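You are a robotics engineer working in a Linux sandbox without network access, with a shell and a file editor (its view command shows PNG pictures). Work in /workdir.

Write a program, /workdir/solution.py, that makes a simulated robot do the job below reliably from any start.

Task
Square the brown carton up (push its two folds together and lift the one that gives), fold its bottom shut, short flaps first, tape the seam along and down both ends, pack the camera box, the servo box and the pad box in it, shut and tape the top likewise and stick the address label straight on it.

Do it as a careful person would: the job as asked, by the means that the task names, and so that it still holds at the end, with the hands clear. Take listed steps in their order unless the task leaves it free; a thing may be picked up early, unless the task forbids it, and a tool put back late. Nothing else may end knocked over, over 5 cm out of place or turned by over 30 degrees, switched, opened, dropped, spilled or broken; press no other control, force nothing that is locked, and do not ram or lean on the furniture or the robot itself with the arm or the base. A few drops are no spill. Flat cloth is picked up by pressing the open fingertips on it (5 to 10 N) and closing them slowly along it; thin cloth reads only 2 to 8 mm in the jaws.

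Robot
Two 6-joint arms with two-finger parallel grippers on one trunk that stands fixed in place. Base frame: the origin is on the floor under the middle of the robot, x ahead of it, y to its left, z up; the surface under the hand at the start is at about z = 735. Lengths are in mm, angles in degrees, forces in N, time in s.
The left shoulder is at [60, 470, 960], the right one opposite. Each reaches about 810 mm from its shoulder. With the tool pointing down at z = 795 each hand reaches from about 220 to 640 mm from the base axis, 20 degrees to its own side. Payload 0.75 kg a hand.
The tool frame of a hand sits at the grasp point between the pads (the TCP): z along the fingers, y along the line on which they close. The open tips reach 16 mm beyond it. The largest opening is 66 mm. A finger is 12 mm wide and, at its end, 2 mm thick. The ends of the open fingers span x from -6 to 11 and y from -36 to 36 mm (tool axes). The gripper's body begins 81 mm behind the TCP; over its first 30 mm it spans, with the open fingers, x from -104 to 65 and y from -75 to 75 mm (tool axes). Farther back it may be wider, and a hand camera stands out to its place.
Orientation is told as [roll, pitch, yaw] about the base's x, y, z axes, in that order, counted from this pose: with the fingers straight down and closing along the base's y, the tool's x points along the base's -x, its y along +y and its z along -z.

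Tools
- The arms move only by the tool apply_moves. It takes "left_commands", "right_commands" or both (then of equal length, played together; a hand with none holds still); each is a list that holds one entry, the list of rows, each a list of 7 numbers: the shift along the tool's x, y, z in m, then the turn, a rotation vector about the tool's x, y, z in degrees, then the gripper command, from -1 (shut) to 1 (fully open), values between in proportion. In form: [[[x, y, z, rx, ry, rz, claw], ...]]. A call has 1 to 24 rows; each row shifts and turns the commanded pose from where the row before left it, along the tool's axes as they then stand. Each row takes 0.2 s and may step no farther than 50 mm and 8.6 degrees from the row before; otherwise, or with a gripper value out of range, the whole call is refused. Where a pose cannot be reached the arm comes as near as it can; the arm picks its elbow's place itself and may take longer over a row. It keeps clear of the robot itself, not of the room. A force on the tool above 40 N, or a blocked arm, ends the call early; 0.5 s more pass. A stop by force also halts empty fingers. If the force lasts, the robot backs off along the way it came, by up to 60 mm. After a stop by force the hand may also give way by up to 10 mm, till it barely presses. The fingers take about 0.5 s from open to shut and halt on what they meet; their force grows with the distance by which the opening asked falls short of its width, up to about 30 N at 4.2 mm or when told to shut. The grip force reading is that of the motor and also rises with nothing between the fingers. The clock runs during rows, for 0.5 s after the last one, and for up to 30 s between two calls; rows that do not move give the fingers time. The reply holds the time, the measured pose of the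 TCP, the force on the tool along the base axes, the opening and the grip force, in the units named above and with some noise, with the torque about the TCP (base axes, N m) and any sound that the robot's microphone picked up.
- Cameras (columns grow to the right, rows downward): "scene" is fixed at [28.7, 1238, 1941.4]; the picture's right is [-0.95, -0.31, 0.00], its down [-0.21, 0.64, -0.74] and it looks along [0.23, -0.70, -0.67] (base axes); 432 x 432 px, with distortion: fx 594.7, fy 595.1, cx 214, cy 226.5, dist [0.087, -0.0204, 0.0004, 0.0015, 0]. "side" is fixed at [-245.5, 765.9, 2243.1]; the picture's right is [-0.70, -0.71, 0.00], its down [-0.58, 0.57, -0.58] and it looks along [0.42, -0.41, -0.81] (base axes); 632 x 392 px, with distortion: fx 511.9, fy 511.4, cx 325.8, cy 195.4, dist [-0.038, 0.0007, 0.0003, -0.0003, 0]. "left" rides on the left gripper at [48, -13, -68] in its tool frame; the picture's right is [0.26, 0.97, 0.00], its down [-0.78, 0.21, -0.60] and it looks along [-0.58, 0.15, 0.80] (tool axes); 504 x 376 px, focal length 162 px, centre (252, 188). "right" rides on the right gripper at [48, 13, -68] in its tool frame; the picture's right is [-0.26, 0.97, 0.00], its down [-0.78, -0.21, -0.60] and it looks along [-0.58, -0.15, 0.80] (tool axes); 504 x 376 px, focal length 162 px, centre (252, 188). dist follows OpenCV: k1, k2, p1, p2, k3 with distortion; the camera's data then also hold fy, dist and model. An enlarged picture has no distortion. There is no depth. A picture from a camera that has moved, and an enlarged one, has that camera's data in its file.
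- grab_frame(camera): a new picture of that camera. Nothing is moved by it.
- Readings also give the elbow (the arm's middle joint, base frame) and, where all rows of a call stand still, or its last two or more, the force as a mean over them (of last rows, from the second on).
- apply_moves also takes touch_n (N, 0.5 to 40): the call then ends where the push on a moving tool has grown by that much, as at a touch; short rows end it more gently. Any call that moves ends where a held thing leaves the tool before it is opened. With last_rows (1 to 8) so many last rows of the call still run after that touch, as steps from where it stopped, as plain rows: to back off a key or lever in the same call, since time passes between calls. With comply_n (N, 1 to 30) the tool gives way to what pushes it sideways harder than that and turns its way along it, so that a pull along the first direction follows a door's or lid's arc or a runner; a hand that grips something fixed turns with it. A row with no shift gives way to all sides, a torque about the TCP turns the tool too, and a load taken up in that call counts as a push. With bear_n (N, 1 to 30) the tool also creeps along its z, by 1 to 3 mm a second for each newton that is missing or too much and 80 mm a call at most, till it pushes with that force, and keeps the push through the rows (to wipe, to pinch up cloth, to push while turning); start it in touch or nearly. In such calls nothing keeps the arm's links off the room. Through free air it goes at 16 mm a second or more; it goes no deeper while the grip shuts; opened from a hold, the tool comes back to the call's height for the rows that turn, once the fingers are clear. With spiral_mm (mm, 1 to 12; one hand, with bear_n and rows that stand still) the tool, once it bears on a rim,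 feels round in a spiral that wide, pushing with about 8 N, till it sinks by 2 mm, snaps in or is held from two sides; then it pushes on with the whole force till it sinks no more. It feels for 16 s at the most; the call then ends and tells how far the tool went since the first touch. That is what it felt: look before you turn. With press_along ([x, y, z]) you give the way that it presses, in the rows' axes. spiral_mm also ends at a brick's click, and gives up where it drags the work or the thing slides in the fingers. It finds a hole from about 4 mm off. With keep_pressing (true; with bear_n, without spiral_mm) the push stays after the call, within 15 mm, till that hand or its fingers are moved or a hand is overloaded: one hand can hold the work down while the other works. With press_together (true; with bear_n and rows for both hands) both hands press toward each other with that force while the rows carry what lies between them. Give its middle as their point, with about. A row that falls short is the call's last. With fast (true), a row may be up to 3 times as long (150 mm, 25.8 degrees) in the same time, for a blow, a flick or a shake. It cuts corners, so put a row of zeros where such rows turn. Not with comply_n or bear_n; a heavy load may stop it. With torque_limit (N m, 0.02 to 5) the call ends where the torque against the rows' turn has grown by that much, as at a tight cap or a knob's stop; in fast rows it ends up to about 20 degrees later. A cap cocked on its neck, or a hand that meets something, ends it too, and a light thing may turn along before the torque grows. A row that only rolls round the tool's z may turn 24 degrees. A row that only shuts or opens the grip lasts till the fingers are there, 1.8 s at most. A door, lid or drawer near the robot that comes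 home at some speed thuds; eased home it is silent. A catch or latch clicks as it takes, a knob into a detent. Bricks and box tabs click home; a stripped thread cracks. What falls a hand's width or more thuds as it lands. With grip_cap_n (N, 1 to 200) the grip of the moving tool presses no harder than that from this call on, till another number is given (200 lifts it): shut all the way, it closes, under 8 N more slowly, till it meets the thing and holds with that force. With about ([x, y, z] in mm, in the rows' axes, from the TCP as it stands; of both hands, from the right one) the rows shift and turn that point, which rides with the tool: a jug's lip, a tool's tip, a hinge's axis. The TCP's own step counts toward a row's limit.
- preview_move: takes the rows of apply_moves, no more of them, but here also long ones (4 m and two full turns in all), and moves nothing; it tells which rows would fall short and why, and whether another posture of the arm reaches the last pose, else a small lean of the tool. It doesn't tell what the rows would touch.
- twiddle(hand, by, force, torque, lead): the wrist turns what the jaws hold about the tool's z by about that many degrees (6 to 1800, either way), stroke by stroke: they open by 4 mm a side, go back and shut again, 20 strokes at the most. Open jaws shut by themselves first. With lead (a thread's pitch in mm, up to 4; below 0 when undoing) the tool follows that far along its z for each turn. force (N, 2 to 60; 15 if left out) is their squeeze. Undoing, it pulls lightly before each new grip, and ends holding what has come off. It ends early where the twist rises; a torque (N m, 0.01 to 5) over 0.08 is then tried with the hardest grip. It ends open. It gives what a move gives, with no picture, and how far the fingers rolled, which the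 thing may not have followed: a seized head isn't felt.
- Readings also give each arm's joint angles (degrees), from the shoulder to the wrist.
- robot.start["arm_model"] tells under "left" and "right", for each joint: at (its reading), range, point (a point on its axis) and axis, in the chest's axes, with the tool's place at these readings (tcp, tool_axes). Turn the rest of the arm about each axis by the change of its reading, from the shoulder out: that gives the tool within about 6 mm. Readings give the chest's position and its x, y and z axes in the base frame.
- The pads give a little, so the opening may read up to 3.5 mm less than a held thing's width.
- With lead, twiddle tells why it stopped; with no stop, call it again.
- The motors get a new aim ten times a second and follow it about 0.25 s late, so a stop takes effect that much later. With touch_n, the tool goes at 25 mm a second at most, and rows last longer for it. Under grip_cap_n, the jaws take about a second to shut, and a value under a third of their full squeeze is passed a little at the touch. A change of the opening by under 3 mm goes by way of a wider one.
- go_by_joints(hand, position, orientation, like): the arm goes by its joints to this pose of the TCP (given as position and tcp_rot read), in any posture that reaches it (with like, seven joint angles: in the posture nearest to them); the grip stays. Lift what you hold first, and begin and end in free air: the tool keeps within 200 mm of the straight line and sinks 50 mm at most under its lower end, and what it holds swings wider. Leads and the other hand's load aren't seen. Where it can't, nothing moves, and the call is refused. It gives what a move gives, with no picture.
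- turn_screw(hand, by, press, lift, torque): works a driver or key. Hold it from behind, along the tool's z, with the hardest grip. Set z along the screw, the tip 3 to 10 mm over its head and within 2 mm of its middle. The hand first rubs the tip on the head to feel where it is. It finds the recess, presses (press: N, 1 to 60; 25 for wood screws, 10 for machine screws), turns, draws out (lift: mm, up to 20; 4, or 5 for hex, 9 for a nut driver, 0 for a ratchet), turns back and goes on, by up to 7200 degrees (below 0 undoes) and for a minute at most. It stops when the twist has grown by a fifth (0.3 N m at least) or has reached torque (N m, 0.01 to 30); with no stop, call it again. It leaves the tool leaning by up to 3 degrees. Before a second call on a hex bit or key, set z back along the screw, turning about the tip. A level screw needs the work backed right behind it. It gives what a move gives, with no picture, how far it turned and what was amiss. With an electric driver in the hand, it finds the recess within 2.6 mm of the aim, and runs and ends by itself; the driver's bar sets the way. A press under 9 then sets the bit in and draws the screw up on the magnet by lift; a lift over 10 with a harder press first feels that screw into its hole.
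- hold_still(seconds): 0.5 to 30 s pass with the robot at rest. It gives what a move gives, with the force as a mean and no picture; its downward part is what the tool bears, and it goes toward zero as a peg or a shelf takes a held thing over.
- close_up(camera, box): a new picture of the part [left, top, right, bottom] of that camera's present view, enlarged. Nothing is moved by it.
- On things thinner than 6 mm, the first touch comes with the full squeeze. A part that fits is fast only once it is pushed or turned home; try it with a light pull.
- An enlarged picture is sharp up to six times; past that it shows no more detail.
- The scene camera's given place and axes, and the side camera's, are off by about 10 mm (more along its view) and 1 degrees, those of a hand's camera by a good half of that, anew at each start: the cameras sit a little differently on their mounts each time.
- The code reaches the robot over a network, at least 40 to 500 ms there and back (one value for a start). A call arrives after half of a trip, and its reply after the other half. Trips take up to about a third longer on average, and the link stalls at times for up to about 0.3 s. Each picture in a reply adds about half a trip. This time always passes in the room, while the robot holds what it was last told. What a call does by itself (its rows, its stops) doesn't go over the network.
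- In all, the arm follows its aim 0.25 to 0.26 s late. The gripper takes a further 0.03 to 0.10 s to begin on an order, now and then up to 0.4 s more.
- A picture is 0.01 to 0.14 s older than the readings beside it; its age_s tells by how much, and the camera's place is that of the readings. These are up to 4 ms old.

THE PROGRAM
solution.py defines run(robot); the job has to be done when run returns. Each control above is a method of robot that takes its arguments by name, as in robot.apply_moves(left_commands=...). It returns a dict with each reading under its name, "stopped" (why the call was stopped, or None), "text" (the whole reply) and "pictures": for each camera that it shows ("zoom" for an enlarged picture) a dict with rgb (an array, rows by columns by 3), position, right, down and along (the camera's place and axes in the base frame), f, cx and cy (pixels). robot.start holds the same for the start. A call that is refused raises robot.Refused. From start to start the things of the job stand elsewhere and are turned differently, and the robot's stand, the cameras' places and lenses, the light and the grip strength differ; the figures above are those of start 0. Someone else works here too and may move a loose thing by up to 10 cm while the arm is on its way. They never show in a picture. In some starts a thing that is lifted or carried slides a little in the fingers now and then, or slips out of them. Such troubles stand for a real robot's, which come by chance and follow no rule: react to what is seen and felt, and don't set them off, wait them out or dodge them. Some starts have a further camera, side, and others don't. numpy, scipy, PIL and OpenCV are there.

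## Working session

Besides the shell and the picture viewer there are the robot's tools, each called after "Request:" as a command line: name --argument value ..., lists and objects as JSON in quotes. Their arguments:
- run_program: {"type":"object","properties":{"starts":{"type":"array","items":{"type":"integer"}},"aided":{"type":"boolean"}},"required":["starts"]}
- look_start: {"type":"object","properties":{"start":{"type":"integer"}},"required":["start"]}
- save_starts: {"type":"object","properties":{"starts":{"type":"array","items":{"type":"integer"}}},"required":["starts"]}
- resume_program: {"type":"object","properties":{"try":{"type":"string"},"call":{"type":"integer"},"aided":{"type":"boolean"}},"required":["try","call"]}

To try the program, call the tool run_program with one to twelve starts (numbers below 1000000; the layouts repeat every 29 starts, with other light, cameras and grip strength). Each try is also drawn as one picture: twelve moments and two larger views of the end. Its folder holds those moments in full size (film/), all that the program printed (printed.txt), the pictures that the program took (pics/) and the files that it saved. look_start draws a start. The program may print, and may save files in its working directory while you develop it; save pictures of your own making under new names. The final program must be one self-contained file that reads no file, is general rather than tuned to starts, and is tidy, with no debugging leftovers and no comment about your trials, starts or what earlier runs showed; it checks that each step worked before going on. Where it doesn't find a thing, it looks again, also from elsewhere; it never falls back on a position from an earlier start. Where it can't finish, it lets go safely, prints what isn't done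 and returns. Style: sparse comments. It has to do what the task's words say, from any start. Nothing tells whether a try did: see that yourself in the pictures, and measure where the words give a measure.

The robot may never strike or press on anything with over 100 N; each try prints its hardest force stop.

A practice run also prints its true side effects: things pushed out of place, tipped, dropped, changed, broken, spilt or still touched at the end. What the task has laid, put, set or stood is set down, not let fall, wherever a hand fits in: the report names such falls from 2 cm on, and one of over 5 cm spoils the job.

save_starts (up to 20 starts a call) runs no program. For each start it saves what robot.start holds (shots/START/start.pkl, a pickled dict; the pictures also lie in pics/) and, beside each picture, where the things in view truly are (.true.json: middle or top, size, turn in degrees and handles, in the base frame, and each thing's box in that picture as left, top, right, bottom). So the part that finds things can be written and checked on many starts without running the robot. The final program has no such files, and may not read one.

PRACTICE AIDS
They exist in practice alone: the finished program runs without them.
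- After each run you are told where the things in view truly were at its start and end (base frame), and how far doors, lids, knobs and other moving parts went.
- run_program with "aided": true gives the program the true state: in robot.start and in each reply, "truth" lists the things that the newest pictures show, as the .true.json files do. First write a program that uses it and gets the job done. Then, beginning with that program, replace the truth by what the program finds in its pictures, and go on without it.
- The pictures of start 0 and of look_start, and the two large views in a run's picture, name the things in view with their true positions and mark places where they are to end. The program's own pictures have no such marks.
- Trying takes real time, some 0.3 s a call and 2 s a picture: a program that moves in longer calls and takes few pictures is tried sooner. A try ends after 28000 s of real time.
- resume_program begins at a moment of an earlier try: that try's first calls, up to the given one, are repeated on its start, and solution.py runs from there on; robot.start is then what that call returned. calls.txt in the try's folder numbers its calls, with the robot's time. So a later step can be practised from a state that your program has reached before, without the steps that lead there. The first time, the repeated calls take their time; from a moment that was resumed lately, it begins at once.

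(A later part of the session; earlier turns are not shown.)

Request:
run_program --starts '[1,4,9,5,6,8,10,16]' --aided true

```text
start 1: the program ran to its end; ended at 310 s after 192 calls; force stops 3, the hardest at 53 N; side effects: none; picture: runs/087_start1/film.png
truly, at the start (base frame, mm): brown carton middle [412.0, 195.0, 737.0], turned -110.0 degrees; camera box middle [352.0, 493.0, 752.0], turned 26.0 degrees; brown carton inside top [370.0, 210.0, 813.0], turned -110.0 degrees; servo box middle [380.0, 396.0, 755.0], turned 8.0 degrees; pad box middle [489.0, 375.0, 751.0], turned -33.0 degrees; address label middle [415.0, -287.0, 810.0], turned -89.0 degrees; brown carton back wall middle [360.0, 54.0, 746.0], turned to 178.0 degrees (shut 90.0, open 0.0); brown carton right wall middle [348.0, 21.0, 739.0], turned to 2.0 degrees (shut 90.0, open 0.0); brown carton back top flap middle [444.0, 24.0, 746.0], turned to 0.0 degrees (shut 90.0, open 0.0); brown carton right top flap middle [428.0, -8.0, 739.0], turned to -0.0 degrees (shut 90.0, open 0.0); brown carton back bottom flap middle [277.0, 85.0, 746.0], turned to 0.0 degrees (shut 90.0, open 0.0); red tape gun middle [511.0, -131.0, 764.0], turned 5.0 degrees; brown carton front top flap middle [495.0, 164.0, 737.0], turned to 0.0 degrees (shut 90.0, open 0.0); brown carton front bottom flap middle [329.0, 226.0, 737.0], turned to 0.0 degrees (shut 90.0, open 0.0); brown carton left wall middle [424.0, 228.0, 743.0], turned to 2.0 degrees (shut 90.0, open 0.0); brown carton left top flap middle [504.0, 199.0, 743.0], turned to 0.0 degrees (shut 90.0, open 0.0)
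truly, at the end (base frame, mm): brown carton middle [367.0, 282.0, 759.0], turned -84.0 degrees; camera box middle [352.0, 493.0, 752.0], turned 26.0 degrees; brown carton inside top [324.0, 262.0, 834.0], turned -84.0 degrees; servo box middle [395.0, 393.0, 755.0], turned 5.0 degrees; pad box middle [513.0, 377.0, 751.0], turned -32.0 degrees; address label middle [415.0, -287.0, 810.0], turned -89.0 degrees; brown carton left wall middle [364.0, 314.0, 786.0], turned to 12.2 degrees (shut 90.0, open 0.0); brown carton left bottom flap middle [279.0, 306.0, 786.0], turned to 0.0 degrees (shut 90.0, open 0.0); brown carton left top flap middle [448.0, 322.0, 786.0], turned to -0.3 degrees (shut 90.0, open 0.0); brown carton front bottom flap middle [279.0, 273.0, 759.0], turned to -0.1 degrees (shut 90.0, open 0.0); label feeder middle [448.0, -287.0, 772.0], turned -89.0 degrees; brown carton front top flap middle [456.0, 291.0, 759.0], turned to 0.5 degrees (shut 90.0, open 0.0); brown carton back wall middle [382.0, 132.0, 764.0], turned to 167.8 degrees (shut 90.0, open 0.0); brown carton back bottom flap middle [294.0, 123.0, 764.0], turned to -0.2 degrees (shut 90.0, open 0.0); brown carton back top flap middle [470.0, 141.0, 764.0], turned to 0.0 degrees (shut 90.0, open 0.0); brown carton right bottom flap middle [301.0, 91.0, 738.0], turned to 0.6 degrees (shut 90.0, open 0.0)
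truly, parts that move: brown carton back wall turns from 90 (shut) to 0 (open) degrees: 178 at the start, 85 to 178 on the way, 167.8 at the end; brown carton right wall turns from 90 (shut) to 0 (open) degrees: 2 at the start, 2 to 95 on the way, 12.2 at the end; brown carton back top flap turns from 90 (shut) to 0 (open) degrees: 0 at the start, 0 to 0.1 on the way, 0 at the end; brown carton right top flap turns from 90 (shut) to 0 (open) degrees: -0 at the start, -0 to 1.1 on the way, 0.3 at the end; brown carton back bottom flap turns from 90 (shut) to 0 (open) degrees: 0 at the start, -0.2 to 0 on the way, -0.2 at the end; brown carton front top flap turns from 90 (shut) to 0 (open) degrees: 0 at the start, 0 to 1 on the way, 0.5 at the end; brown carton front bottom flap turns from 90 (shut) to 0 (open) degrees: 0 at the start, -0.1 to 0.1 on the way, -0.1 at the end; brown carton left wall turns from 90 (shut) to 0 (open) degrees: 2 at the start, 2 to 95 on the way, 12.2 at the end

start 4: the program ran to its end; ended at 866 s after 508 calls; force stops 0; side effects: none; picture: runs/087_start4/film.png
truly, at the start (base frame, mm): brown carton middle [535.0, 175.0, 737.0], turned -90.0 degrees; camera box middle [738.0, 374.0, 752.0], turned -7.0 degrees; brown carton inside top [490.0, 175.0, 813.0], turned -90.0 degrees; servo box middle [447.0, 454.0, 755.0], turned 118.0 degrees; pad box middle [556.0, 370.0, 751.0], turned -69.0 degrees; address label middle [503.0, -335.0, 810.0], turned -90.0 degrees; brown carton back bottom flap middle [446.0, 25.0, 746.0], turned to 0.0 degrees (shut 90.0, open 0.0); brown carton right bottom flap middle [450.0, -10.0, 739.0], turned to -0.0 degrees (shut 90.0, open 0.0); brown carton back wall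 middle [535.0, 25.0, 746.0], turned to 178.0 degrees (shut 90.0, open 0.0); brown carton right wall middle [535.0, -10.0, 739.0], turned to 2.0 degrees (shut 90.0, open 0.0); brown carton left bottom flap middle [450.0, 210.0, 743.0], turned to 0.0 degrees (shut 90.0, open 0.0); brown carton front bottom flap middle [446.0, 175.0, 737.0], turned to 0.0 degrees (shut 90.0, open 0.0); red tape gun middle [544.0, -186.0, 764.0], turned 2.0 degrees; brown carton left wall middle [535.0, 210.0, 743.0], turned to 2.0 degrees (shut 90.0, open 0.0); brown carton right top flap middle [620.0, -10.0, 739.0], turned to -0.0 degrees (shut 90.0, open 0.0); brown carton back top flap middle [624.0, 25.0, 746.0], turned to 0.0 degrees (shut 90.0, open 0.0)
truly, at the end (base frame, mm): brown carton middle [334.0, -63.0, 861.0], turned -36.0 degrees; camera box middle [610.0, 469.0, 752.0], turned -1.0 degrees; brown carton inside top [379.0, -1.0, 906.0], turned -36.0 degrees; servo box middle [420.0, 425.0, 755.0], turned 114.0 degrees; pad box middle [521.0, 411.0, 751.0], turned -65.0 degrees; address label middle [503.0, -335.0, 810.0], turned -90.0 degrees; brown carton left bottom flap middle [321.0, 40.0, 908.0], turned to 90.0 degrees (shut 90.0, open 0.0); brown carton left wall middle [290.0, 64.0, 861.0], turned to 88.4 degrees (shut 90.0, open 0.0); brown carton front bottom flap middle [356.0, -32.0, 912.0], turned to 90.2 degrees (shut 90.0, open 0.0); brown carton back bottom flap middle [405.0, 28.0, 912.0], turned to 90.3 degrees (shut 90.0, open 0.0); brown carton back wall middle [427.0, 59.0, 861.0], turned to 91.6 degrees (shut 90.0, open 0.0); brown carton right bottom flap middle [441.0, -45.0, 908.0], turned to 90.0 degrees (shut 90.0, open 0.0); label feeder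 middle [536.0, -335.0, 772.0], turned -90.0 degrees; brown carton right wall middle [471.0, -68.0, 861.0], turned to 88.4 degrees (shut 90.0, open 0.0); brown carton left top flap middle [290.0, 64.0, 777.0], turned to -0.0 degrees (shut 90.0, open 0.0); red tape gun middle [513.0, -202.0, 764.0], turned 2.0 degrees
truly, parts that move: brown carton back bottom flap turns from 90 (shut) to 0 (open) degrees: 0 at the start, -1.7 to 90.3 on the way, 90.3 at the end; brown carton right bottom flap turns from 90 (shut) to 0 (open) degrees: -0 at the start, -0 to 142.9 on the way, 90 at the end; brown carton back wall turns from 90 (shut) to 0 (open) degrees: 178 at the start, 45 to 178 on the way, 91.6 at the end; brown carton right wall turns from 90 (shut) to 0 (open) degrees: 2 at the start, 2 to 135 on the way, 88.4 at the end; brown carton left bottom flap turns from 90 (shut) to 0 (open) degrees: 0 at the start, 0 to 143.2 on the way, 90 at the end; brown carton front bottom flap turns from 90 (shut) to 0 (open) degrees: 0 at the start, -0.1 to 90.3 on the way, 90.2 at the end; brown carton left wall turns from 90 (shut) to 0 (open) degrees: 2 at the start, 2 to 135 on the way, 88.4 at the end; brown carton right top flap turns from 90 (shut) to 0 (open) degrees: -0 at the start, -0 to -0 on the way, -0 at the end

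start 9: the program ran to its end; ended at 612 s after 425 calls; force stops 1, the hardest at 41 N; side effects: pk gun is still touched; picture: runs/087_start9/film.png
truly, at the start (base frame, mm): brown carton middle [501.0, 212.0, 737.0], turned -89.0 degrees; camera box middle [471.0, 402.0, 752.0], turned -40.0 degrees; brown carton inside top [457.0, 212.0, 813.0], turned -89.0 degrees; servo box middle [471.0, 516.0, 755.0], turned -68.0 degrees; pad box middle [687.0, 331.0, 751.0], turned 162.0 degrees; address label middle [452.0, -326.0, 810.0], turned -78.0 degrees; brown carton back bottom flap middle [415.0, 61.0, 746.0], turned to 0.0 degrees (shut 90.0, open 0.0); brown carton left bottom flap middle [416.0, 246.0, 743.0], turned to 0.0 degrees (shut 90.0, open 0.0); brown carton left wall middle [501.0, 248.0, 743.0], turned to 2.0 degrees (shut 90.0, open 0.0); brown carton back wall middle [503.0, 63.0, 746.0], turned to 178.0 degrees (shut 90.0, open 0.0); brown carton front bottom flap middle [412.0, 211.0, 737.0], turned to 0.0 degrees (shut 90.0, open 0.0); brown carton left top flap middle [586.0, 249.0, 743.0], turned to 0.0 degrees (shut 90.0, open 0.0); red tape gun middle [523.0, -133.0, 764.0], turned -10.0 degrees; brown carton front top flap middle [590.0, 214.0, 737.0], turned to 0.0 degrees (shut 90.0, open 0.0); brown carton back top flap middle [592.0, 64.0, 746.0], turned to 0.0 degrees (shut 90.0, open 0.0); ball of twine middle [535.0, 670.0, 770.0], turned -90.0 degrees
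truly, at the end (base frame, mm): brown carton middle [345.0, -59.0, 861.0], turned -39.0 degrees; camera box middle [402.0, 450.0, 752.0], turned -34.0 degrees; brown carton inside top [393.0, 1.0, 906.0], turned -39.0 degrees; servo box middle [496.0, 515.0, 755.0], turned -68.0 degrees; pad box middle [598.0, 419.0, 751.0], turned 168.0 degrees; address label middle [452.0, -326.0, 810.0], turned -78.0 degrees; red tape gun middle [554.0, -238.0, 968.0], turned -15.0 degrees; brown carton right wall middle [482.0, -70.0, 861.0], turned to 88.7 degrees (shut 90.0, open 0.0); label feeder middle [484.0, -320.0, 772.0], turned -78.0 degrees; brown carton right bottom flap middle [452.0, -46.0, 908.0], turned to 90.0 degrees (shut 90.0, open 0.0); brown carton right top flap middle [482.0, -70.0, 776.0], turned to 0.0 degrees (shut 90.0, open 0.0); brown carton front bottom flap middle [369.0, -29.0, 912.0], turned to 90.2 degrees (shut 90.0, open 0.0); brown carton back bottom flap middle [420.0, 29.0, 912.0], turned to 90.3 degrees (shut 90.0, open 0.0); brown carton front top flap middle [342.0, -63.0, 773.0], turned to -8.0 degrees (shut 90.0, open 0.0); brown carton left bottom flap middle [336.0, 45.0, 908.0], turned to 90.0 degrees (shut 90.0, open 0.0); brown carton left wall middle [307.0, 70.0, 861.0], turned to 88.7 degrees (shut 90.0, open 0.0)
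truly, parts that move: brown carton back bottom flap turns from 90 (shut) to 0 (open) degrees: 0 at the start, -1.5 to 90.3 on the way, 90.3 at the end; brown carton left bottom flap turns from 90 (shut) to 0 (open) degrees: 0 at the start, 0 to 142.7 on the way, 90 at the end; brown carton left wall turns from 90 (shut) to 0 (open) degrees: 2 at the start, 2 to 135 on the way, 88.7 at the end; brown carton back wall turns from 90 (shut) to 0 (open) degrees: 178 at the start, 45 to 178 on the way, 91.3 at the end; brown carton front bottom flap turns from 90 (shut) to 0 (open) degrees: 0 at the start, 0 to 90.3 on the way, 90.2 at the end; brown carton left top flap turns from 90 (shut) to 0 (open) degrees: 0 at the start, 0 to 0 on the way, -0 at the end; brown carton front top flap turns from 90 (shut) to 0 (open) degrees: 0 at the start, -15.6 to 2.7 on the way, -8 at the end; brown carton back top flap turns from 90 (shut) to 0 (open) degrees: 0 at the start, -2.6 to 0.9 on the way, 0.2 at the end

start 5: the program ran to its end; ended at 505 s after 332 calls; force stops 0; side effects: pk gun is still touched; picture: runs/087_start5/film.png
truly, at the start (base frame, mm): brown carton middle [352.0, 107.0, 737.0], turned -62.0 degrees; camera box middle [372.0, 333.0, 752.0], turned 22.0 degrees; brown carton inside top [312.0, 86.0, 813.0], turned -62.0 degrees; servo box middle [490.0, 302.0, 755.0], turned -31.0 degrees; pad box middle [570.0, 131.0, 751.0], turned 144.0 degrees; address label middle [333.0, -451.0, 810.0], turned -81.0 degrees; brown carton back bottom flap middle [343.0, -67.0, 746.0], turned to 0.0 degrees (shut 90.0, open 0.0); brown carton right bottom flap middle [363.0, -97.0, 739.0], turned to -0.0 degrees (shut 90.0, open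 0.0); brown carton back wall middle [422.0, -26.0, 746.0], turned to 178.0 degrees (shut 90.0, open 0.0); brown carton right wall middle [438.0, -57.0, 739.0], turned to 2.0 degrees (shut 90.0, open 0.0); brown carton left top flap middle [411.0, 177.0, 743.0], turned to 0.0 degrees (shut 90.0, open 0.0); brown carton left wall middle [336.0, 138.0, 743.0], turned to 2.0 degrees (shut 90.0, open 0.0); brown carton front top flap middle [431.0, 148.0, 737.0], turned to 0.0 degrees (shut 90.0, open 0.0); brown carton front bottom flap middle [273.0, 65.0, 737.0], turned to 0.0 degrees (shut 90.0, open 0.0); brown carton back top flap middle [500.0, 15.0, 746.0], turned to 0.0 degrees (shut 90.0, open 0.0); brown carton right top flap middle [513.0, -18.0, 739.0], turned to -0.0 degrees (shut 90.0, open 0.0)
truly, at the end (base frame, mm): brown carton middle [319.0, -68.0, 861.0], turned -37.0 degrees; camera box middle [325.0, 354.0, 752.0], turned 22.0 degrees; brown carton inside top [365.0, -6.0, 906.0], turned -37.0 degrees; servo box middle [526.0, 314.0, 755.0], turned -28.0 degrees; pad box middle [551.0, 195.0, 751.0], turned 148.0 degrees; address label middle [333.0, -451.0, 810.0], turned -81.0 degrees; red tape gun middle [494.0, -103.0, 1069.0], turned -115.0 degrees; brown carton right bottom flap middle [428.0, -51.0, 908.0], turned to 89.7 degrees (shut 90.0, open 0.0); brown carton back bottom flap middle [393.0, 21.0, 913.0], turned to 89.2 degrees (shut 90.0, open 0.0); brown carton front bottom flap middle [342.0, -37.0, 913.0], turned to 88.2 degrees (shut 90.0, open 0.0); brown carton right wall middle [458.0, -74.0, 861.0], turned to 87.4 degrees (shut 90.0, open 0.0); brown carton back wall middle [416.0, 52.0, 861.0], turned to 92.6 degrees (shut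 90.0, open 0.0); brown carton left bottom flap middle [308.0, 35.0, 908.0], turned to 89.7 degrees (shut 90.0, open 0.0); brown carton left wall middle [278.0, 59.0, 861.0], turned to 87.4 degrees (shut 90.0, open 0.0); brown carton right top flap middle [458.0, -75.0, 777.0], turned to -0.0 degrees (shut 90.0, open 0.0); ball of twine middle [435.0, 520.0, 770.0], turned -90.0 degrees
truly, parts that move: brown carton back bottom flap turns from 90 (shut) to 0 (open) degrees: 0 at the start, -0.4 to 90.3 on the way, 89.2 at the end; brown carton right bottom flap turns from 90 (shut) to 0 (open) degrees: -0 at the start, -0 to 143 on the way, 89.7 at the end; brown carton back wall turns from 90 (shut) to 0 (open) degrees: 178 at the start, 45 to 178 on the way, 92.6 at the end; brown carton right wall turns from 90 (shut) to 0 (open) degrees: 2 at the start, 2 to 135 on the way, 87.4 at the end; brown carton left top flap turns from 90 (shut) to 0 (open) degrees: 0 at the start, 0 to 0 on the way, -0 at the end; brown carton left wall turns from 90 (shut) to 0 (open) degrees: 2 at the start, 2 to 135 on the way, 87.4 at the end; brown carton front top flap turns from 90 (shut) to 0 (open) degrees: 0 at the start, 0 to 1.8 on the way, 0.8 at the end; brown carton front bottom flap turns from 90 (shut) to 0 (open) degrees: 0 at the start, 0 to 90.3 on the way, 88.2 at the end

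start 6: the program ran to its end; ended at 751 s after 382 calls; force stops 0; side effects: none; picture: runs/087_start6/film.png
truly, at the start (base frame, mm): brown carton middle [535.0, 175.0, 737.0], turned -90.0 degrees; camera box middle [591.0, 466.0, 752.0], turned -102.0 degrees; brown carton inside top [490.0, 175.0, 813.0], turned -90.0 degrees; servo box middle [380.0, 458.0, 755.0], turned 71.0 degrees; pad box middle [717.0, 330.0, 751.0], turned 27.0 degrees; address label middle [503.0, -335.0, 810.0], turned -90.0 degrees; brown carton left bottom flap middle [450.0, 210.0, 743.0], turned to 0.0 degrees (shut 90.0, open 0.0); ball of twine middle [535.0, 620.0, 770.0], turned -90.0 degrees; brown carton left wall middle [535.0, 210.0, 743.0], turned to 2.0 degrees (shut 90.0, open 0.0); brown carton front bottom flap middle [446.0, 175.0, 737.0], turned to 0.0 degrees (shut 90.0, open 0.0); brown carton back bottom flap middle [446.0, 25.0, 746.0], turned to 0.0 degrees (shut 90.0, open 0.0); brown carton right bottom flap middle [450.0, -10.0, 739.0], turned to -0.0 degrees (shut 90.0, open 0.0); brown carton left top flap middle [620.0, 210.0, 743.0], turned to 0.0 degrees (shut 90.0, open 0.0); brown carton back wall middle [535.0, 25.0, 746.0], turned to 178.0 degrees (shut 90.0, open 0.0); brown carton right wall middle [535.0, -10.0, 739.0], turned to 2.0 degrees (shut 90.0, open 0.0); brown carton front top flap middle [624.0, 175.0, 737.0], turned to 0.0 degrees (shut 90.0, open 0.0)
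truly, at the end (base frame, mm): brown carton middle [301.0, -71.0, 861.0], turned -35.0 degrees; camera box middle [591.0, 466.0, 752.0], turned -102.0 degrees; brown carton inside top [345.0, -9.0, 906.0], turned -35.0 degrees; servo box middle [380.0, 458.0, 755.0], turned 71.0 degrees; pad box middle [622.0, 369.0, 751.0], turned 28.0 degrees; address label middle [503.0, -335.0, 810.0], turned -90.0 degrees; brown carton front bottom flap middle [323.0, -40.0, 912.0], turned to 90.2 degrees (shut 90.0, open 0.0); brown carton right bottom flap middle [408.0, -51.0, 908.0], turned to 90.0 degrees (shut 90.0, open 0.0); brown carton left bottom flap middle [286.0, 32.0, 908.0], turned to 90.0 degrees (shut 90.0, open 0.0); brown carton right wall middle [439.0, -74.0, 861.0], turned to 88.4 degrees (shut 90.0, open 0.0); brown carton left wall middle [256.0, 55.0, 861.0], turned to 88.4 degrees (shut 90.0, open 0.0); brown carton back bottom flap middle [371.0, 21.0, 912.0], turned to 90.3 degrees (shut 90.0, open 0.0); brown carton back wall middle [393.0, 52.0, 861.0], turned to 91.6 degrees (shut 90.0, open 0.0); label feeder middle [536.0, -335.0, 772.0], turned -90.0 degrees; brown carton front top flap middle [301.0, -71.0, 773.0], turned to 0.8 degrees (shut 90.0, open 0.0); brown carton right top flap middle [438.0, -74.0, 777.0], turned to 0.4 degrees (shut 90.0, open 0.0)
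truly, parts that move: brown carton left bottom flap turns from 90 (shut) to 0 (open) degrees: 0 at the start, 0 to 143.6 on the way, 90 at the end; brown carton left wall turns from 90 (shut) to 0 (open) degrees: 2 at the start, 2 to 135 on the way, 88.4 at the end; brown carton front bottom flap turns from 90 (shut) to 0 (open) degrees: 0 at the start, -1.5 to 90.3 on the way, 90.2 at the end; brown carton back bottom flap turns from 90 (shut) to 0 (open) degrees: 0 at the start, -1.2 to 90.3 on the way, 90.3 at the end; brown carton right bottom flap turns from 90 (shut) to 0 (open) degrees: -0 at the start, -0 to 143.8 on the way, 90 at the end; brown carton left top flap turns from 90 (shut) to 0 (open) degrees: 0 at the start, -0.2 to 2.9 on the way, 0.8 at the end; brown carton back wall turns from 90 (shut) to 0 (open) degrees: 178 at the start, 45 to 178 on the way, 91.6 at the end; brown carton right wall turns from 90 (shut) to 0 (open) degrees: 2 at the start, 2 to 135 on the way, 88.4 at the end

start 8: the program ran to its end; ended at 622 s after 382 calls; force stops 0; side effects: carton is still touched; picture: runs/087_start8/film.png
truly, at the start (base frame, mm): brown carton middle [458.0, 158.0, 737.0], turned -71.0 degrees; camera box middle [631.0, 278.0, 752.0], turned 85.0 degrees; brown carton inside top [415.0, 143.0, 813.0], turned -71.0 degrees; servo box middle [480.0, 388.0, 755.0], turned 170.0 degrees; pad box middle [737.0, 291.0, 751.0], turned -172.0 degrees; address label middle [492.0, -415.0, 810.0], turned -77.0 degrees; brown carton back bottom flap middle [422.0, -13.0, 746.0], turned to 0.0 degrees (shut 90.0, open 0.0); brown carton left wall middle [446.0, 191.0, 743.0], turned to 2.0 degrees (shut 90.0, open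 0.0); brown carton right bottom flap middle [437.0, -45.0, 739.0], turned to -0.0 degrees (shut 90.0, open 0.0); brown carton left top flap middle [526.0, 219.0, 743.0], turned to 0.0 degrees (shut 90.0, open 0.0); brown carton left bottom flap middle [366.0, 163.0, 743.0], turned to 0.0 degrees (shut 90.0, open 0.0); brown carton front bottom flap middle [374.0, 129.0, 737.0], turned to 0.0 degrees (shut 90.0, open 0.0); brown carton front top flap middle [542.0, 187.0, 737.0], turned to 0.0 degrees (shut 90.0, open 0.0); brown carton back wall middle [506.0, 16.0, 746.0], turned to 178.0 degrees (shut 90.0, open 0.0); ball of twine middle [535.0, 570.0, 770.0], turned -90.0 degrees; brown carton right wall middle [518.0, -17.0, 739.0], turned to 2.0 degrees (shut 90.0, open 0.0)
truly, at the end (base frame, mm): brown carton middle [258.0, -69.0, 844.0], turned -43.0 degrees; camera box middle [607.0, 363.0, 752.0], turned 87.0 degrees; brown carton inside top [293.0, -11.0, 901.0], turned -43.0 degrees; servo box middle [480.0, 393.0, 755.0], turned 171.0 degrees; pad box middle [610.0, 439.0, 751.0], turned -162.0 degrees; address label middle [492.0, -415.0, 810.0], turned -77.0 degrees; brown carton right bottom flap middle [347.0, -61.0, 920.0], turned to 89.7 degrees (shut 90.0, open 0.0); brown carton right wall middle [388.0, -86.0, 884.0], turned to 88.8 degrees (shut 90.0, open 0.0); brown carton front bottom flap middle [267.0, -40.0, 899.0], turned to 90.0 degrees (shut 90.0, open 0.0); brown carton back wall middle [357.0, 44.0, 874.0], turned to 91.2 degrees (shut 90.0, open 0.0); brown carton back bottom flap middle [318.0, 16.0, 915.0], turned to 89.8 degrees (shut 90.0, open 0.0); brown carton left bottom flap middle [241.0, 36.0, 887.0], turned to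 89.7 degrees (shut 90.0, open 0.0); label feeder middle [524.0, -407.0, 772.0], turned -77.0 degrees; brown carton right top flap middle [413.0, -87.0, 803.0], turned to -0.2 degrees (shut 90.0, open 0.0); brown carton left wall middle [228.0, 62.0, 834.0], turned to 88.8 degrees (shut 90.0, open 0.0); red tape gun middle [534.0, -232.0, 764.0], turned -9.0 degrees
truly, parts that move: brown carton back bottom flap turns from 90 (shut) to 0 (open) degrees: 0 at the start, -1.4 to 90.3 on the way, 89.8 at the end; brown carton left wall turns from 90 (shut) to 0 (open) degrees: 2 at the start, 2 to 135 on the way, 88.8 at the end; brown carton right bottom flap turns from 90 (shut) to 0 (open) degrees: -0 at the start, -0 to 143.3 on the way, 89.7 at the end; brown carton left top flap turns from 90 (shut) to 0 (open) degrees: 0 at the start, 0 to 2.6 on the way, 1.1 at the end; brown carton left bottom flap turns from 90 (shut) to 0 (open) degrees: 0 at the start, 0 to 143.1 on the way, 89.7 at the end; brown carton front bottom flap turns from 90 (shut) to 0 (open) degrees: 0 at the start, -0.9 to 90.3 on the way, 90 at the end; brown carton front top flap turns from 90 (shut) to 0 (open) degrees: 0 at the start, -1.3 to 2 on the way, -0 at the end; brown carton back wall turns from 90 (shut) to 0 (open) degrees: 178 at the start, 45 to 178 on the way, 91.2 at the end

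start 10: the program ran to its end; ended at 291 s after 193 calls; force stops 3, the hardest at 46 N; side effects: none; picture: runs/087_start10/film.png
truly, at the start (base frame, mm): camera box middle [453.0, 480.0, 752.0], turned -126.0 degrees; brown carton inside top [390.0, 175.0, 813.0], turned -90.0 degrees; servo box middle [336.0, 438.0, 755.0], turned 123.0 degrees; pad box middle [397.0, 343.0, 751.0], turned 92.0 degrees; address label middle [403.0, -335.0, 810.0], turned -90.0 degrees; brown carton back bottom flap middle [346.0, 25.0, 746.0], turned to 0.0 degrees (shut 90.0, open 0.0); brown carton right bottom flap middle [350.0, -10.0, 739.0], turned to -0.0 degrees (shut 90.0, open 0.0); brown carton back wall middle [435.0, 25.0, 746.0], turned to 178.0 degrees (shut 90.0, open 0.0); brown carton right wall middle [435.0, -10.0, 739.0], turned to 2.0 degrees (shut 90.0, open 0.0); brown carton front bottom flap middle [346.0, 175.0, 737.0], turned to 0.0 degrees (shut 90.0, open 0.0); brown carton left bottom flap middle [350.0, 210.0, 743.0], turned to 0.0 degrees (shut 90.0, open 0.0); brown carton back top flap middle [524.0, 25.0, 746.0], turned to 0.0 degrees (shut 90.0, open 0.0); brown carton right top flap middle [520.0, -10.0, 739.0], turned to -0.0 degrees (shut 90.0, open 0.0); brown carton left wall middle [435.0, 210.0, 743.0], turned to 2.0 degrees (shut 90.0, open 0.0); red tape gun middle [444.0, -186.0, 764.0], turned 2.0 degrees; brown carton front top flap middle [524.0, 175.0, 737.0], turned to 0.0 degrees (shut 90.0, open 0.0)
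truly, at the end (base frame, mm): brown carton middle [385.0, 298.0, 737.0], turned -79.0 degrees; camera box middle [453.0, 480.0, 752.0], turned -126.0 degrees; brown carton inside top [341.0, 289.0, 814.0], turned -79.0 degrees; servo box middle [331.0, 450.0, 755.0], turned 124.0 degrees; pad box middle [538.0, 371.0, 751.0], turned 102.0 degrees; address label middle [403.0, -335.0, 810.0], turned -90.0 degrees; brown carton left bottom flap middle [295.0, 318.0, 755.0], turned to 0.2 degrees (shut 90.0, open 0.0); brown carton left wall middle [378.0, 334.0, 755.0], turned to 11.1 degrees (shut 90.0, open 0.0); label feeder middle [436.0, -335.0, 772.0], turned -90.0 degrees; brown carton front bottom flap middle [298.0, 281.0, 737.0], turned to -0.0 degrees (shut 90.0, open 0.0); brown carton left top flap middle [462.0, 350.0, 756.0], turned to -0.8 degrees (shut 90.0, open 0.0); brown carton back bottom flap middle [326.0, 136.0, 769.0], turned to 0.1 degrees (shut 90.0, open 0.0); brown carton back wall middle [413.0, 153.0, 769.0], turned to 168.9 degrees (shut 90.0, open 0.0); brown carton front top flap middle [472.0, 315.0, 737.0], turned to 0.9 degrees (shut 90.0, open 0.0); red tape gun middle [455.0, -206.0, 764.0], turned 1.0 degrees; brown carton back top flap middle [500.0, 170.0, 770.0], turned to -1.0 degrees (shut 90.0, open 0.0)
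truly, parts that move: brown carton back bottom flap turns from 90 (shut) to 0 (open) degrees: 0 at the start, 0 to 0.1 on the way, 0.1 at the end; brown carton right bottom flap turns from 90 (shut) to 0 (open) degrees: -0 at the start, -0 to 1.3 on the way, 0.3 at the end; brown carton back wall turns from 90 (shut) to 0 (open) degrees: 178 at the start, 86.2 to 178 on the way, 168.9 at the end; brown carton right wall turns from 90 (shut) to 0 (open) degrees: 2 at the start, 2 to 93.8 on the way, 11.1 at the end; brown carton front bottom flap turns from 90 (shut) to 0 (open) degrees: 0 at the start, 0 to 0.1 on the way, -0 at the end; brown carton left bottom flap turns from 90 (shut) to 0 (open) degrees: 0 at the start, 0 to 0.2 on the way, 0.2 at the end; brown carton back top flap turns from 90 (shut) to 0 (open) degrees: 0 at the start, -1 to 0.1 on the way, -1 at the end; brown carton right top flap turns from 90 (shut) to 0 (open) degrees: -0 at the start, -0 to 1.2 on the way, 1.2 at the end

start 16: the program ran to its end; ended at 733 s after 474 calls; force stops 0; side effects: none; picture: runs/087_start16/film.png
truly, at the start (base frame, mm): camera box middle [433.0, 341.0, 752.0], turned -151.0 degrees; brown carton inside top [424.0, 24.0, 813.0], turned -91.0 degrees; servo box middle [288.0, 236.0, 755.0], turned -103.0 degrees; pad box middle [475.0, 235.0, 751.0], turned 114.0 degrees; address label middle [397.0, -483.0, 810.0], turned -88.0 degrees; brown carton left bottom flap middle [384.0, 60.0, 743.0], turned to 0.0 degrees (shut 90.0, open 0.0); brown carton left wall middle [469.0, 59.0, 743.0], turned to 2.0 degrees (shut 90.0, open 0.0); brown carton front bottom flap middle [380.0, 25.0, 737.0], turned to 0.0 degrees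 (shut 90.0, open 0.0); brown carton left top flap middle [554.0, 58.0, 743.0], turned to 0.0 degrees (shut 90.0, open 0.0); brown carton back bottom flap middle [378.0, -125.0, 746.0], turned to 0.0 degrees (shut 90.0, open 0.0); brown carton right bottom flap middle [382.0, -160.0, 739.0], turned to -0.0 degrees (shut 90.0, open 0.0); brown carton front top flap middle [557.0, 23.0, 737.0], turned to 0.0 degrees (shut 90.0, open 0.0); ball of twine middle [435.0, 470.0, 770.0], turned -90.0 degrees; brown carton back wall middle [467.0, -126.0, 746.0], turned to 178.0 degrees (shut 90.0, open 0.0); brown carton right wall middle [467.0, -161.0, 739.0], turned to 2.0 degrees (shut 90.0, open 0.0); leaflet middle [691.0, 29.0, 868.0], turned -89.0 degrees
truly, at the end (base frame, mm): brown carton middle [319.0, -69.0, 861.0], turned -38.0 degrees; camera box middle [395.0, 340.0, 752.0], turned -153.0 degrees; brown carton inside top [366.0, -9.0, 906.0], turned -38.0 degrees; servo box middle [288.0, 236.0, 755.0], turned -103.0 degrees; pad box middle [496.0, 267.0, 751.0], turned 119.0 degrees; address label middle [397.0, -483.0, 810.0], turned -88.0 degrees; brown carton front bottom flap middle [342.0, -39.0, 912.0], turned to 90.2 degrees (shut 90.0, open 0.0); brown carton right bottom flap middle [425.0, -55.0, 908.0], turned to 90.0 degrees (shut 90.0, open 0.0); brown carton left bottom flap middle [308.0, 36.0, 908.0], turned to 90.0 degrees (shut 90.0, open 0.0); brown carton left wall middle [279.0, 60.0, 861.0], turned to 89.2 degrees (shut 90.0, open 0.0); brown carton right wall middle [455.0, -78.0, 861.0], turned to 89.2 degrees (shut 90.0, open 0.0); ball of twine middle [435.0, 470.0, 770.0], turned -90.0 degrees; brown carton back bottom flap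 middle [391.0, 20.0, 912.0], turned to 90.3 degrees (shut 90.0, open 0.0); label feeder middle [430.0, -481.0, 772.0], turned -88.0 degrees; brown carton back wall middle [415.0, 50.0, 861.0], turned to 90.8 degrees (shut 90.0, open 0.0); red tape gun middle [508.0, -329.0, 764.0], turned 0.0 degrees
truly, parts that move: brown carton left bottom flap turns from 90 (shut) to 0 (open) degrees: 0 at the start, 0 to 142.7 on the way, 90 at the end; brown carton left wall turns from 90 (shut) to 0 (open) degrees: 2 at the start, 2 to 135 on the way, 89.2 at the end; brown carton front bottom flap turns from 90 (shut) to 0 (open) degrees: 0 at the start, 0 to 90.3 on the way, 90.2 at the end; brown carton left top flap turns from 90 (shut) to 0 (open) degrees: 0 at the start, 0 to 0 on the way, -0 at the end; brown carton back bottom flap turns from 90 (shut) to 0 (open) degrees: 0 at the start, -0.8 to 90.3 on the way, 90.3 at the end; brown carton right bottom flap turns from 90 (shut) to 0 (open) degrees: -0 at the start, -0 to 143.3 on the way, 90 at the end; brown carton front top flap turns from 90 (shut) to 0 (open) degrees: 0 at the start, -0.1 to 1.7 on the way, 1.2 at the end; brown carton back wall turns from 90 (shut) to 0 (open) degrees: 178 at the start, 45 to 178 on the way, 90.8 at the end
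```

```bash
cd /workdir; for n in 1 10 4 9 5 6 8 16; do echo "######## $n"; W=220 dev/L 087_start$n | grep -E "=====|TROUBLE|STOP|REACH|in_hand|label_on|is_taped|REFUSED| plan " | cut -c1-260; done
```

```text
######## 1
===== 0 survey the bench, call 0, 0s, cpu 1
   plan (360 2 -33.4) (515 -149 -3.7) edge 150.0
===== 1 make room for the carton, call 84, 103s, cpu 13
===== 2 lay the carton ready, call 102, 146s, cpu 13
===== 3 square the carton, call 133, 192s, cpu 18
  . 164 255s a  l [379 319 779] e[ -0.5  -0.8 -16.9] r7.9 F[-1  2 -1] o0.0 r [374  86 895] e[  4.4 -66.6 -16.1] r12.5 F[0 1 2] o21.7  STOP stopped in row 16 (right hand): the force on the tool passed its limit at 40 N (t
   TROUBLE stopped in row 16 (right hand): the force on the tool passed its limit at 40 N (the readings are from after the stop); the commanded pose is now the measured one ['square:1489', 'bend_past_square:1468', 'go:72
  . 175 277s a  l [380 334 751] e[ 6.9 -6.9 39.7] r2.3 F[2 0 6] o0.2 r [371 -68 838] e[-1.3  0.2  3.4] r0.8 F[ 1  1 -2] o24.2  STOP stopped in row 4 (left hand): the force on the tool passed its limit at 53 N (the readin
   TROUBLE stopped in row 4 (left hand): the force on the tool passed its limit at 53 N (the readings are from after the stop); the commanded pose is now the measured one ['square:1489', 'bend_past_square:1467', 'go:724'
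  . 186 298s a  l [380 334 751] e[ 8.2 -8.9 41.3] r3.0 F[ 3 -1  2] o0.0 r [371 -68 838] e[-0.8  0.8  3.8] r0.6 F[ 1  1 -2] o24.0  STOP stopped in row 4 (left hand): the force on the tool passed its limit at 52 N (the rea
   TROUBLE stopped in row 4 (left hand): the force on the tool passed its limit at 52 N (the readings are from after the stop); the commanded pose is now the measured one ['square:1489', 'bend_past_square:1467', 'go:724'
===== FAILED square the carton
===== 0 survey the bench, call 0, 0s, cpu 1
   plan (360 -7 -34.0) (454 -200 2.2) edge 225.0
===== 1 make room for the carton, call 85, 96s, cpu 12
===== 2 lay the carton ready, call 103, 134s, cpu 12
===== 3 square the carton, call 134, 177s, cpu 20
  . 165 240s a  l [382 325 779] e[ 0.3 -0.4 -6.8] r2.8 F[ 1  2 -2] o0.0 r [380  92 895] e[  4.3 -34.5  -4.6] r7.0 F[0 1 3] o25.8  STOP stopped in row 20 (right hand): the force on the tool passed its limit at 40 N (the r
   TROUBLE stopped in row 20 (right hand): the force on the tool passed its limit at 40 N (the readings are from after the stop); the commanded pose is now the measured one ['square:1489', 'bend_past_square:1468', 'go:72
  . 166 242s a  l [383 340 836] e[  5.   -5.9 -20.3] r1.0 F[0 3 2] o0.0  STOP stopped in row 5 (right hand): the held thing left the tool; the commanded pose is now the measured one 
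  . 176 260s a  l [383 339 751] e[ 6.8 -7.3 37.8] r2.5 F[ 2 -1  2] o0.0 r [379 -63 836] e[-1.4  0.8  3.6] r0.4 F[ 1  1 -1] o23.5  STOP stopped in row 4 (left hand): the force on the tool passed its limit at 46 N (the rea
   TROUBLE stopped in row 4 (left hand): the force on the tool passed its limit at 46 N (the readings are from after the stop); the commanded pose is now the measured one ['square:1489', 'bend_past_square:1467', 'go:724'
  . 187 280s a  l [383 339 751] e[ 13.5 -13.1  35.8] r3.8 F[ 3 -2  2] o0.0 r [379 -63 836] e[-1.1  1.2  0.5] r0.3 F[ 1  1 -1] o24.0  STOP stopped in row 4 (left hand): the force on the tool passed its limit at 43 N (the 
   TROUBLE stopped in row 4 (left hand): the force on the tool passed its limit at 43 N (the readings are from after the stop); the commanded pose is now the measured one ['square:1489', 'bend_past_square:1467', 'go:724'
===== FAILED square the carton
===== 0 survey the bench, call 0, 0s, cpu 1
   plan (360 -17 -34.5) (511 -332 0.0) edge 200.0
===== 1 make room for the carton, call 84, 84s, cpu 13
===== 2 lay the carton ready, call 84, 84s, cpu 13
===== 3 square the carton, call 128, 141s, cpu 19
===== 4 stand it bottom up, call 175, 232s, cpu 28
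===== 5 fold the short bottom flaps, call 196, 263s, cpu 31
===== 6 move it beside the gun, call 218, 309s, cpu 33
===== 7 fold the long bottom flaps, call 232, 332s, cpu 34
===== 8 tape the bottom, call 250, 362s, cpu 36
   in_hand [ 0.2  1.2 -1.2]
   in_hand [4.4 0.4 4.6]
   in_hand [-0.7 -1.5 -4. ]
   in_hand [-0.1  0.8  0.1]
   in_hand [ 2.1  0.  -3. ]
   is_taped False [[9, -15, 18, 20], [11, 20, 17, 19], [15, 20, 17, 19], [25, 0, 0, 0], [0, 3, 0, 0]]
   TROUBLE the tape does not run along the seam and down both ends ['tape:1738']
   is_taped False [[8, -15, 18, 20], [11, 20, 17, 19], [15, 20, 18, 19], [25, 0, 0, 0], [0, 3, 0, 0]]
   in_hand [ 0.2 -0.5 -2.2]
   in_hand [ 2.3  0.  -1.3]
   in_hand [ 0.5 -0.2  0.8]
   in_hand [4.5 0.7 4.8]
   in_hand [  0.1  -4.3 -10.3]
   is_taped False [[9, -15, 18, 19], [11, 20, 17, 19], [15, 20, 17, 19], [25, 0, 0, 0], [0, 3, 0, 0]]
   TROUBLE the tape does not run along the seam and down both ends ['tape:1738']
   is_taped False [[8, -15, 18, 20], [11, 20, 17, 19], [16, 20, 17, 19], [25, 0, 0, 0], [0, 3, 0, 0]]
   in_hand [-0.8  1.  -1.8]
   in_hand [ 2.  -1.6 -1.1]
   in_hand [ 0.8  0.4 -0.1]
   in_hand [ 1.2  2.1 -0.9]
   in_hand [ 2.8 -1.  -3.2]
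   is_taped False [[8, -15, 18, 19], [11, 20, 17, 19], [15, 19, 17, 19], [25, 0, 0, 0], [0, 3, 0, 0]]
   TROUBLE the tape does not run along the seam and down both ends ['tape:1738']
===== FAILED tape the bottom
######## 10
===== 0 survey the bench, call 0, 0s, cpu 1
   plan (360 -7 -34.0) (454 -200 2.2) edge 225.0
===== 1 make room for the carton, call 85, 96s, cpu 12
===== 2 lay the carton ready, call 103, 134s, cpu 12
===== 3 square the carton, call 134, 177s, cpu 20
  . 165 240s a  l [382 325 779] e[ 0.3 -0.4 -6.8] r2.8 F[ 1  2 -2] o0.0 r [380  92 895] e[  4.3 -34.5  -4.6] r7.0 F[0 1 3] o25.8  STOP stopped in row 20 (right hand): the force on the tool passed its limit at 40 N (the r
   TROUBLE stopped in row 20 (right hand): the force on the tool passed its limit at 40 N (the readings are from after the stop); the commanded pose is now the measured one ['square:1489', 'bend_past_square:1468', 'go:72
  . 166 242s a  l [383 340 836] e[  5.   -5.9 -20.3] r1.0 F[0 3 2] o0.0  STOP stopped in row 5 (right hand): the held thing left the tool; the commanded pose is now the measured one 
  . 176 260s a  l [383 339 751] e[ 6.8 -7.3 37.8] r2.5 F[ 2 -1  2] o0.0 r [379 -63 836] e[-1.4  0.8  3.6] r0.4 F[ 1  1 -1] o23.5  STOP stopped in row 4 (left hand): the force on the tool passed its limit at 46 N (the rea
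   TROUBLE stopped in row 4 (left hand): the force on the tool passed its limit at 46 N (the readings are from after the stop); the commanded pose is now the measured one ['square:1489', 'bend_past_square:1467', 'go:724'
  . 187 280s a  l [383 339 751] e[ 13.5 -13.1  35.8] r3.8 F[ 3 -2  2] o0.0 r [379 -63 836] e[-1.1  1.2  0.5] r0.3 F[ 1  1 -1] o24.0  STOP stopped in row 4 (left hand): the force on the tool passed its limit at 43 N (the 
   TROUBLE stopped in row 4 (left hand): the force on the tool passed its limit at 43 N (the readings are from after the stop); the commanded pose is now the measured one ['square:1489', 'bend_past_square:1467', 'go:724'
===== FAILED square the carton
######## 4
===== 0 survey the bench, call 0, 0s, cpu 1
   plan (390 -7 -36.5) (516 -199 3.2) edge 325.0
===== 1 make room for the carton, call 86, 97s, cpu 13
===== 2 lay the carton ready, call 104, 137s, cpu 13
===== 3 square the carton, call 161, 209s, cpu 22
===== 4 stand it bottom up, call 208, 308s, cpu 30
===== 5 fold the short bottom flaps, call 229, 342s, cpu 32
===== 6 move it beside the gun, call 251, 392s, cpu 35
===== 7 fold the long bottom flaps, call 264, 416s, cpu 35
===== 8 tape the bottom, call 282, 450s, cpu 37
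   in_hand [-0.7 -1.4 -1. ]
   in_hand [ 3.2 -1.9 -1.1]
   in_hand [0.1 2.1 0. ]
   in_hand [ 1.2  0.3 -0.9]
   in_hand [ 2.7 -3.2 -4.9]
   is_taped False [[6, -17, 13, 15], [16, 18, 17, 16], [15, 18, 18, 18], [24, 0, 26, 0], [0, 0, 0, 0]]
   TROUBLE the tape does not run along the seam and down both ends ['tape:1738']
   is_taped False [[7, -16, 13, 15], [16, 18, 16, 16], [15, 18, 18, 18], [24, 0, 26, 0], [0, 1, 0, 0]]
   in_hand [-0.2 -0.3 -0.8]
   in_hand [ 3.6 -0.3  1.8]
   in_hand [-2.4  1.1 -1.7]
   in_hand [ 2.4 -1.7 -0.6]
   in_hand [ 1.6 -1.6 -4.6]
   is_taped False [[6, -17, 12, 15], [16, 19, 16, 16], [15, 18, 18, 18], [24, 0, 26, 0], [0, 0, 0, 0]]
   TROUBLE the tape does not run along the seam and down both ends ['tape:1738']
   is_taped False [[6, -16, 13, 15], [15, 19, 16, 16], [15, 17, 18, 18], [24, 0, 25, 0], [0, 0, 0, 0]]
   in_hand [-0.  -1.2 -0.4]
   in_hand [ 2.2 -1.  -1. ]
   in_hand [ 0.4  2.  -0.3]
   in_hand [ 1.3  0.1 -0.5]
   in_hand [ 2.8 -2.7 -6. ]
   is_taped False [[6, -16, 13, 15], [15, 19, 16, 16], [15, 17, 18, 18], [24, 0, 26, 0], [0, 0, 0, 0]]
   TROUBLE the tape does not run along the seam and down both ends ['tape:1738']
===== FAILED tape the bottom
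######## 9
===== 0 survey the bench, call 0, 0s, cpu 1
   REFUSED go_by_joints it found no way there; nothing moved
   plan (390 -27 -37.7) (529 -198 -10.1) edge 325.0
===== 1 make room for the carton, call 89, 90s, cpu 12
===== 2 lay the carton ready, call 107, 123s, cpu 12
===== 3 square the carton, call 177, 199s, cpu 23
===== 4 stand it bottom up, call 224, 285s, cpu 31
===== 5 fold the short bottom flaps, call 247, 318s, cpu 33
===== 6 move it beside the gun, call 269, 364s, cpu 36
===== 7 fold the long bottom flaps, call 282, 384s, cpu 36
===== 8 tape the bottom, call 300, 414s, cpu 38
   in_hand [-0.8  1.9 -1.8]
   in_hand [ 2.7 -1.6 -0.6]
   in_hand [-0.8  2.1 -0.3]
   in_hand [ 3.4 -0.8 -0.3]
   in_hand [ 1.7  0.7 -4.9]
   is_taped False [[-2, 19, 18, 19], [13, 17, 19, 19], [13, 16, 19, 19], [25, 0, 0, 0], [0, 0, 0, 0]]
   TROUBLE the tape does not run along the seam and down both ends ['tape:1738']
   is_taped False [[-1, 19, 18, 19], [12, 17, 19, 19], [14, 16, 19, 19], [25, 0, 0, 0], [0, 0, 0, 0]]
   in_hand [ 13.3  -0.3 -38.3]
   in_hand [ 2.4  2.5 -3.2]
   TROUBLE the right hand cannot reach [ 472.  -73. 1116.] ['tape:1729', 'tape_seam:1689', 'lay:1668']
   in_hand [ 0.1  0.4 -0.5]
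   in_hand [ 2.9  1.  -9.9]
  . 413 598s a  r [ 475 -205  794] e[16.8 14.9 76.2] r14.3 F[-1  1  4] o21.9  STOP stopped in row 7 (right hand): the force on the tool passed its limit at 41 N (the readings are from after the stop); the commanded pose 
   in_hand [ 0.1 -0.5 -0.1]
  . 415 603s a  r [ 553 -137 1177] e[ -5.8   2.5 -13. ] r10.1 F[-4 -2 -5] o21.9   REACH right hand out of reach, approached as far as the arm can: row 18 (row 18: the arm is stretched; short by 6.0 mm and 2.0 degrees)
   TROUBLE in is_taped the right hand is not free
   TROUBLE the right hand is not free ['tape:1722', 'g:1943', 'is_taped:1713']
   in_hand [ 0.6  2.8 -0. ]
   in_hand [-0.4 -0.9  0.3]
===== FAILED tape the bottom
######## 5
===== 0 survey the bench, call 0, 0s, cpu 1
   REFUSED go_by_joints it found no way there; nothing moved
   REFUSED go_by_joints it found no way there; nothing moved
   plan (360 -17 -34.5) (455 -257 6.6) edge 150.0
===== 1 make room for the carton, call 81, 84s, cpu 12
===== 2 lay the carton ready, call 81, 84s, cpu 12
===== 3 square the carton, call 156, 188s, cpu 24
===== 4 stand it bottom up, call 203, 286s, cpu 34
===== 5 fold the short bottom flaps, call 224, 320s, cpu 36
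===== 6 move it beside the gun, call 246, 368s, cpu 39
===== 7 fold the long bottom flaps, call 260, 392s, cpu 40
===== 8 tape the bottom, call 278, 425s, cpu 42
   in_hand [  6.9  -3.  -42.6]
   in_hand [13.1  9.3 -9.7]
   TROUBLE the right hand cannot reach [ 467.  -72. 1120.] ['tape:1729', 'tape_seam:1689', 'lay:1668']
   in_hand [0.8 1.9 0.3]
   in_hand [-0.1  0.4  0.1]
   TROUBLE in is_taped the right hand is not free
   TROUBLE the right hand is not free ['tape:1722', 'g:1943', 'is_taped:1713']
   in_hand [-0.   0.7  0.2]
   in_hand [-0.1  0.6  0.2]
   TROUBLE in is_taped the right hand is not free
   TROUBLE the right hand is not free ['tape:1722', 'g:1943', 'is_taped:1713']
   in_hand [-0.3  0.6  0.1]
   in_hand [-0.3  0.5  0.1]
===== FAILED tape the bottom
######## 6
===== 0 survey the bench, call 0, 0s, cpu 1
   plan (360 -17 -34.5) (525 -202 1.8) edge 150.0
===== 1 make room for the carton, call 90, 128s, cpu 13
===== 2 lay the carton ready, call 108, 173s, cpu 13
===== 3 square the carton, call 157, 258s, cpu 25
===== 4 stand it bottom up, call 204, 368s, cpu 33
===== 5 fold the short bottom flaps, call 225, 409s, cpu 35
===== 6 move it beside the gun, call 247, 464s, cpu 39
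===== 7 fold the long bottom flaps, call 261, 494s, cpu 40
===== 8 tape the bottom, call 279, 532s, cpu 41
   in_hand [-0.7  0.5 -0.1]
   in_hand [ 1.6 -0.6 -1.1]
   in_hand [0.9 0.5 0.8]
   in_hand [ 1.9  0.8 -0.4]
   in_hand [ 2.9 -1.7 -3.1]
   is_taped True [[4, 0, 14, -9], [10, 19, 10, -10], [13, 17, 10, -4], [24, 0, 0, 0], [0, 4, 9, 0]]
===== 9 turn it upright, call 347, 677s, cpu 47
  . 354 693s a  l [403  72 865] e[14.5 20.8 19.4] r0.2 F[ 1 -1  1] o0.0 r [289 -95 859] e[-13.5 -22.8  25.3] r0.5 F[-2 -6  5] o65.5   REACH right hand out of reach, approached as far as the arm can: row 2 (row 2: the arm
   TROUBLE the right hand is held back ['turn_over:1596', 'go:724', 'send:703']
  . 365 716s a  l [403  72 865] e[14.  20.6 19.3] r0.1 F[2 0 1] o0.0 r [289 -95 859] e[-17.3 -21.   26.1] r0.2 F[-3 -3  2] o65.5   REACH right hand out of reach, approached as far as the arm can: row 2 (row 2: the arm wo
   TROUBLE the right hand is held back ['turn_over:1596', 'go:724', 'send:703']
  . 376 738s a  l [403  72 865] e[14.3 20.5 20.1] r0.3 F[2 0 2] o0.0 r [289 -95 859] e[-16.2 -22.7  26.7] r0.4 F[-2 -3  5] o65.5   REACH right hand out of reach, approached as far as the arm can: row 2 (row 2: the arm wo
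   TROUBLE the right hand is held back ['turn_over:1596', 'go:724', 'send:703']
===== FAILED turn it upright
######## 8
===== 0 survey the bench, call 0, 0s, cpu 1
   REFUSED go_by_joints it found no way there; nothing moved
   plan (360 -17 -34.5) (536 -234 -8.2) edge 160.0
===== 1 make room for the carton, call 86, 101s, cpu 13
===== 2 lay the carton ready, call 86, 101s, cpu 13
===== 3 square the carton, call 174, 230s, cpu 27
===== 4 stand it bottom up, call 221, 328s, cpu 34
===== 5 fold the short bottom flaps, call 242, 363s, cpu 37
===== 6 move it beside the gun, call 264, 413s, cpu 40
===== 7 fold the long bottom flaps, call 278, 438s, cpu 41
===== 8 tape the bottom, call 296, 472s, cpu 43
   in_hand [-0.6 -2.8 -1.1]
   in_hand [ 2.2  0.1 -1.9]
   TROUBLE the tape does not take ['tape:1729', 'tape_seam:1695', 'lay:1673']
   in_hand [-0.9  0.6  5.6]
   in_hand [-0.4  2.  -2.8]
   TROUBLE in locate the carton is not as it should be
   TROUBLE the carton is not as it should be ['tape:1721', 'g:1943', 'locate:1283']
   TROUBLE in locate the carton is not as it should be
   TROUBLE the carton is not as it should be ['tape:1721', 'g:1943', 'locate:1283']
===== FAILED tape the bottom
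######## 16
===== 0 survey the bench, call 0, 0s, cpu 1
   plan (360 -17 -34.5) (511 -332 0.0) edge 200.0
===== 1 make room for the carton, call 84, 84s, cpu 13
===== 2 lay the carton ready, call 84, 84s, cpu 13
===== 3 square the carton, call 128, 141s, cpu 19
===== 4 stand it bottom up, call 175, 232s, cpu 28
===== 5 fold the short bottom flaps, call 196, 263s, cpu 31
===== 6 move it beside the gun, call 218, 309s, cpu 33
===== 7 fold the long bottom flaps, call 232, 332s, cpu 34
===== 8 tape the bottom, call 250, 362s, cpu 36
   in_hand [ 0.2  1.2 -1.2]
   in_hand [4.4 0.4 4.6]
   in_hand [-0.7 -1.5 -4. ]
   in_hand [-0.1  0.8  0.1]
   in_hand [ 2.1  0.  -3. ]
   is_taped False [[9, -15, 18, 20], [11, 20, 17, 19], [15, 20, 17, 19], [25, 0, 0, 0], [0, 3, 0, 0]]
   TROUBLE the tape does not run along the seam and down both ends ['tape:1738']
   is_taped False [[8, -15, 18, 20], [11, 20, 17, 19], [15, 20, 18, 19], [25, 0, 0, 0], [0, 3, 0, 0]]
   in_hand [ 0.2 -0.5 -2.2]
   in_hand [ 2.3  0.  -1.3]
   in_hand [ 0.5 -0.2  0.8]
   in_hand [4.5 0.7 4.8]
   in_hand [  0.1  -4.3 -10.3]
   is_taped False [[9, -15, 18, 19], [11, 20, 17, 19], [15, 20, 17, 19], [25, 0, 0, 0], [0, 3, 0, 0]]
   TROUBLE the tape does not run along the seam and down both ends ['tape:1738']
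   is_taped False [[8, -15, 18, 20], [11, 20, 17, 19], [16, 20, 17, 19], [25, 0, 0, 0], [0, 3, 0, 0]]
   in_hand [-0.8  1.  -1.8]
   in_hand [ 2.  -1.6 -1.1]
   in_hand [ 0.8  0.4 -0.1]
   in_hand [ 1.2  2.1 -0.9]
   in_hand [ 2.8 -1.  -3.2]
   is_taped False [[8, -15, 18, 19], [11, 20, 17, 19], [15, 19, 17, 19], [25, 0, 0, 0], [0, 3, 0, 0]]
   TROUBLE the tape does not run along the seam and down both ends ['tape:1738']
===== FAILED tape the bottom
```

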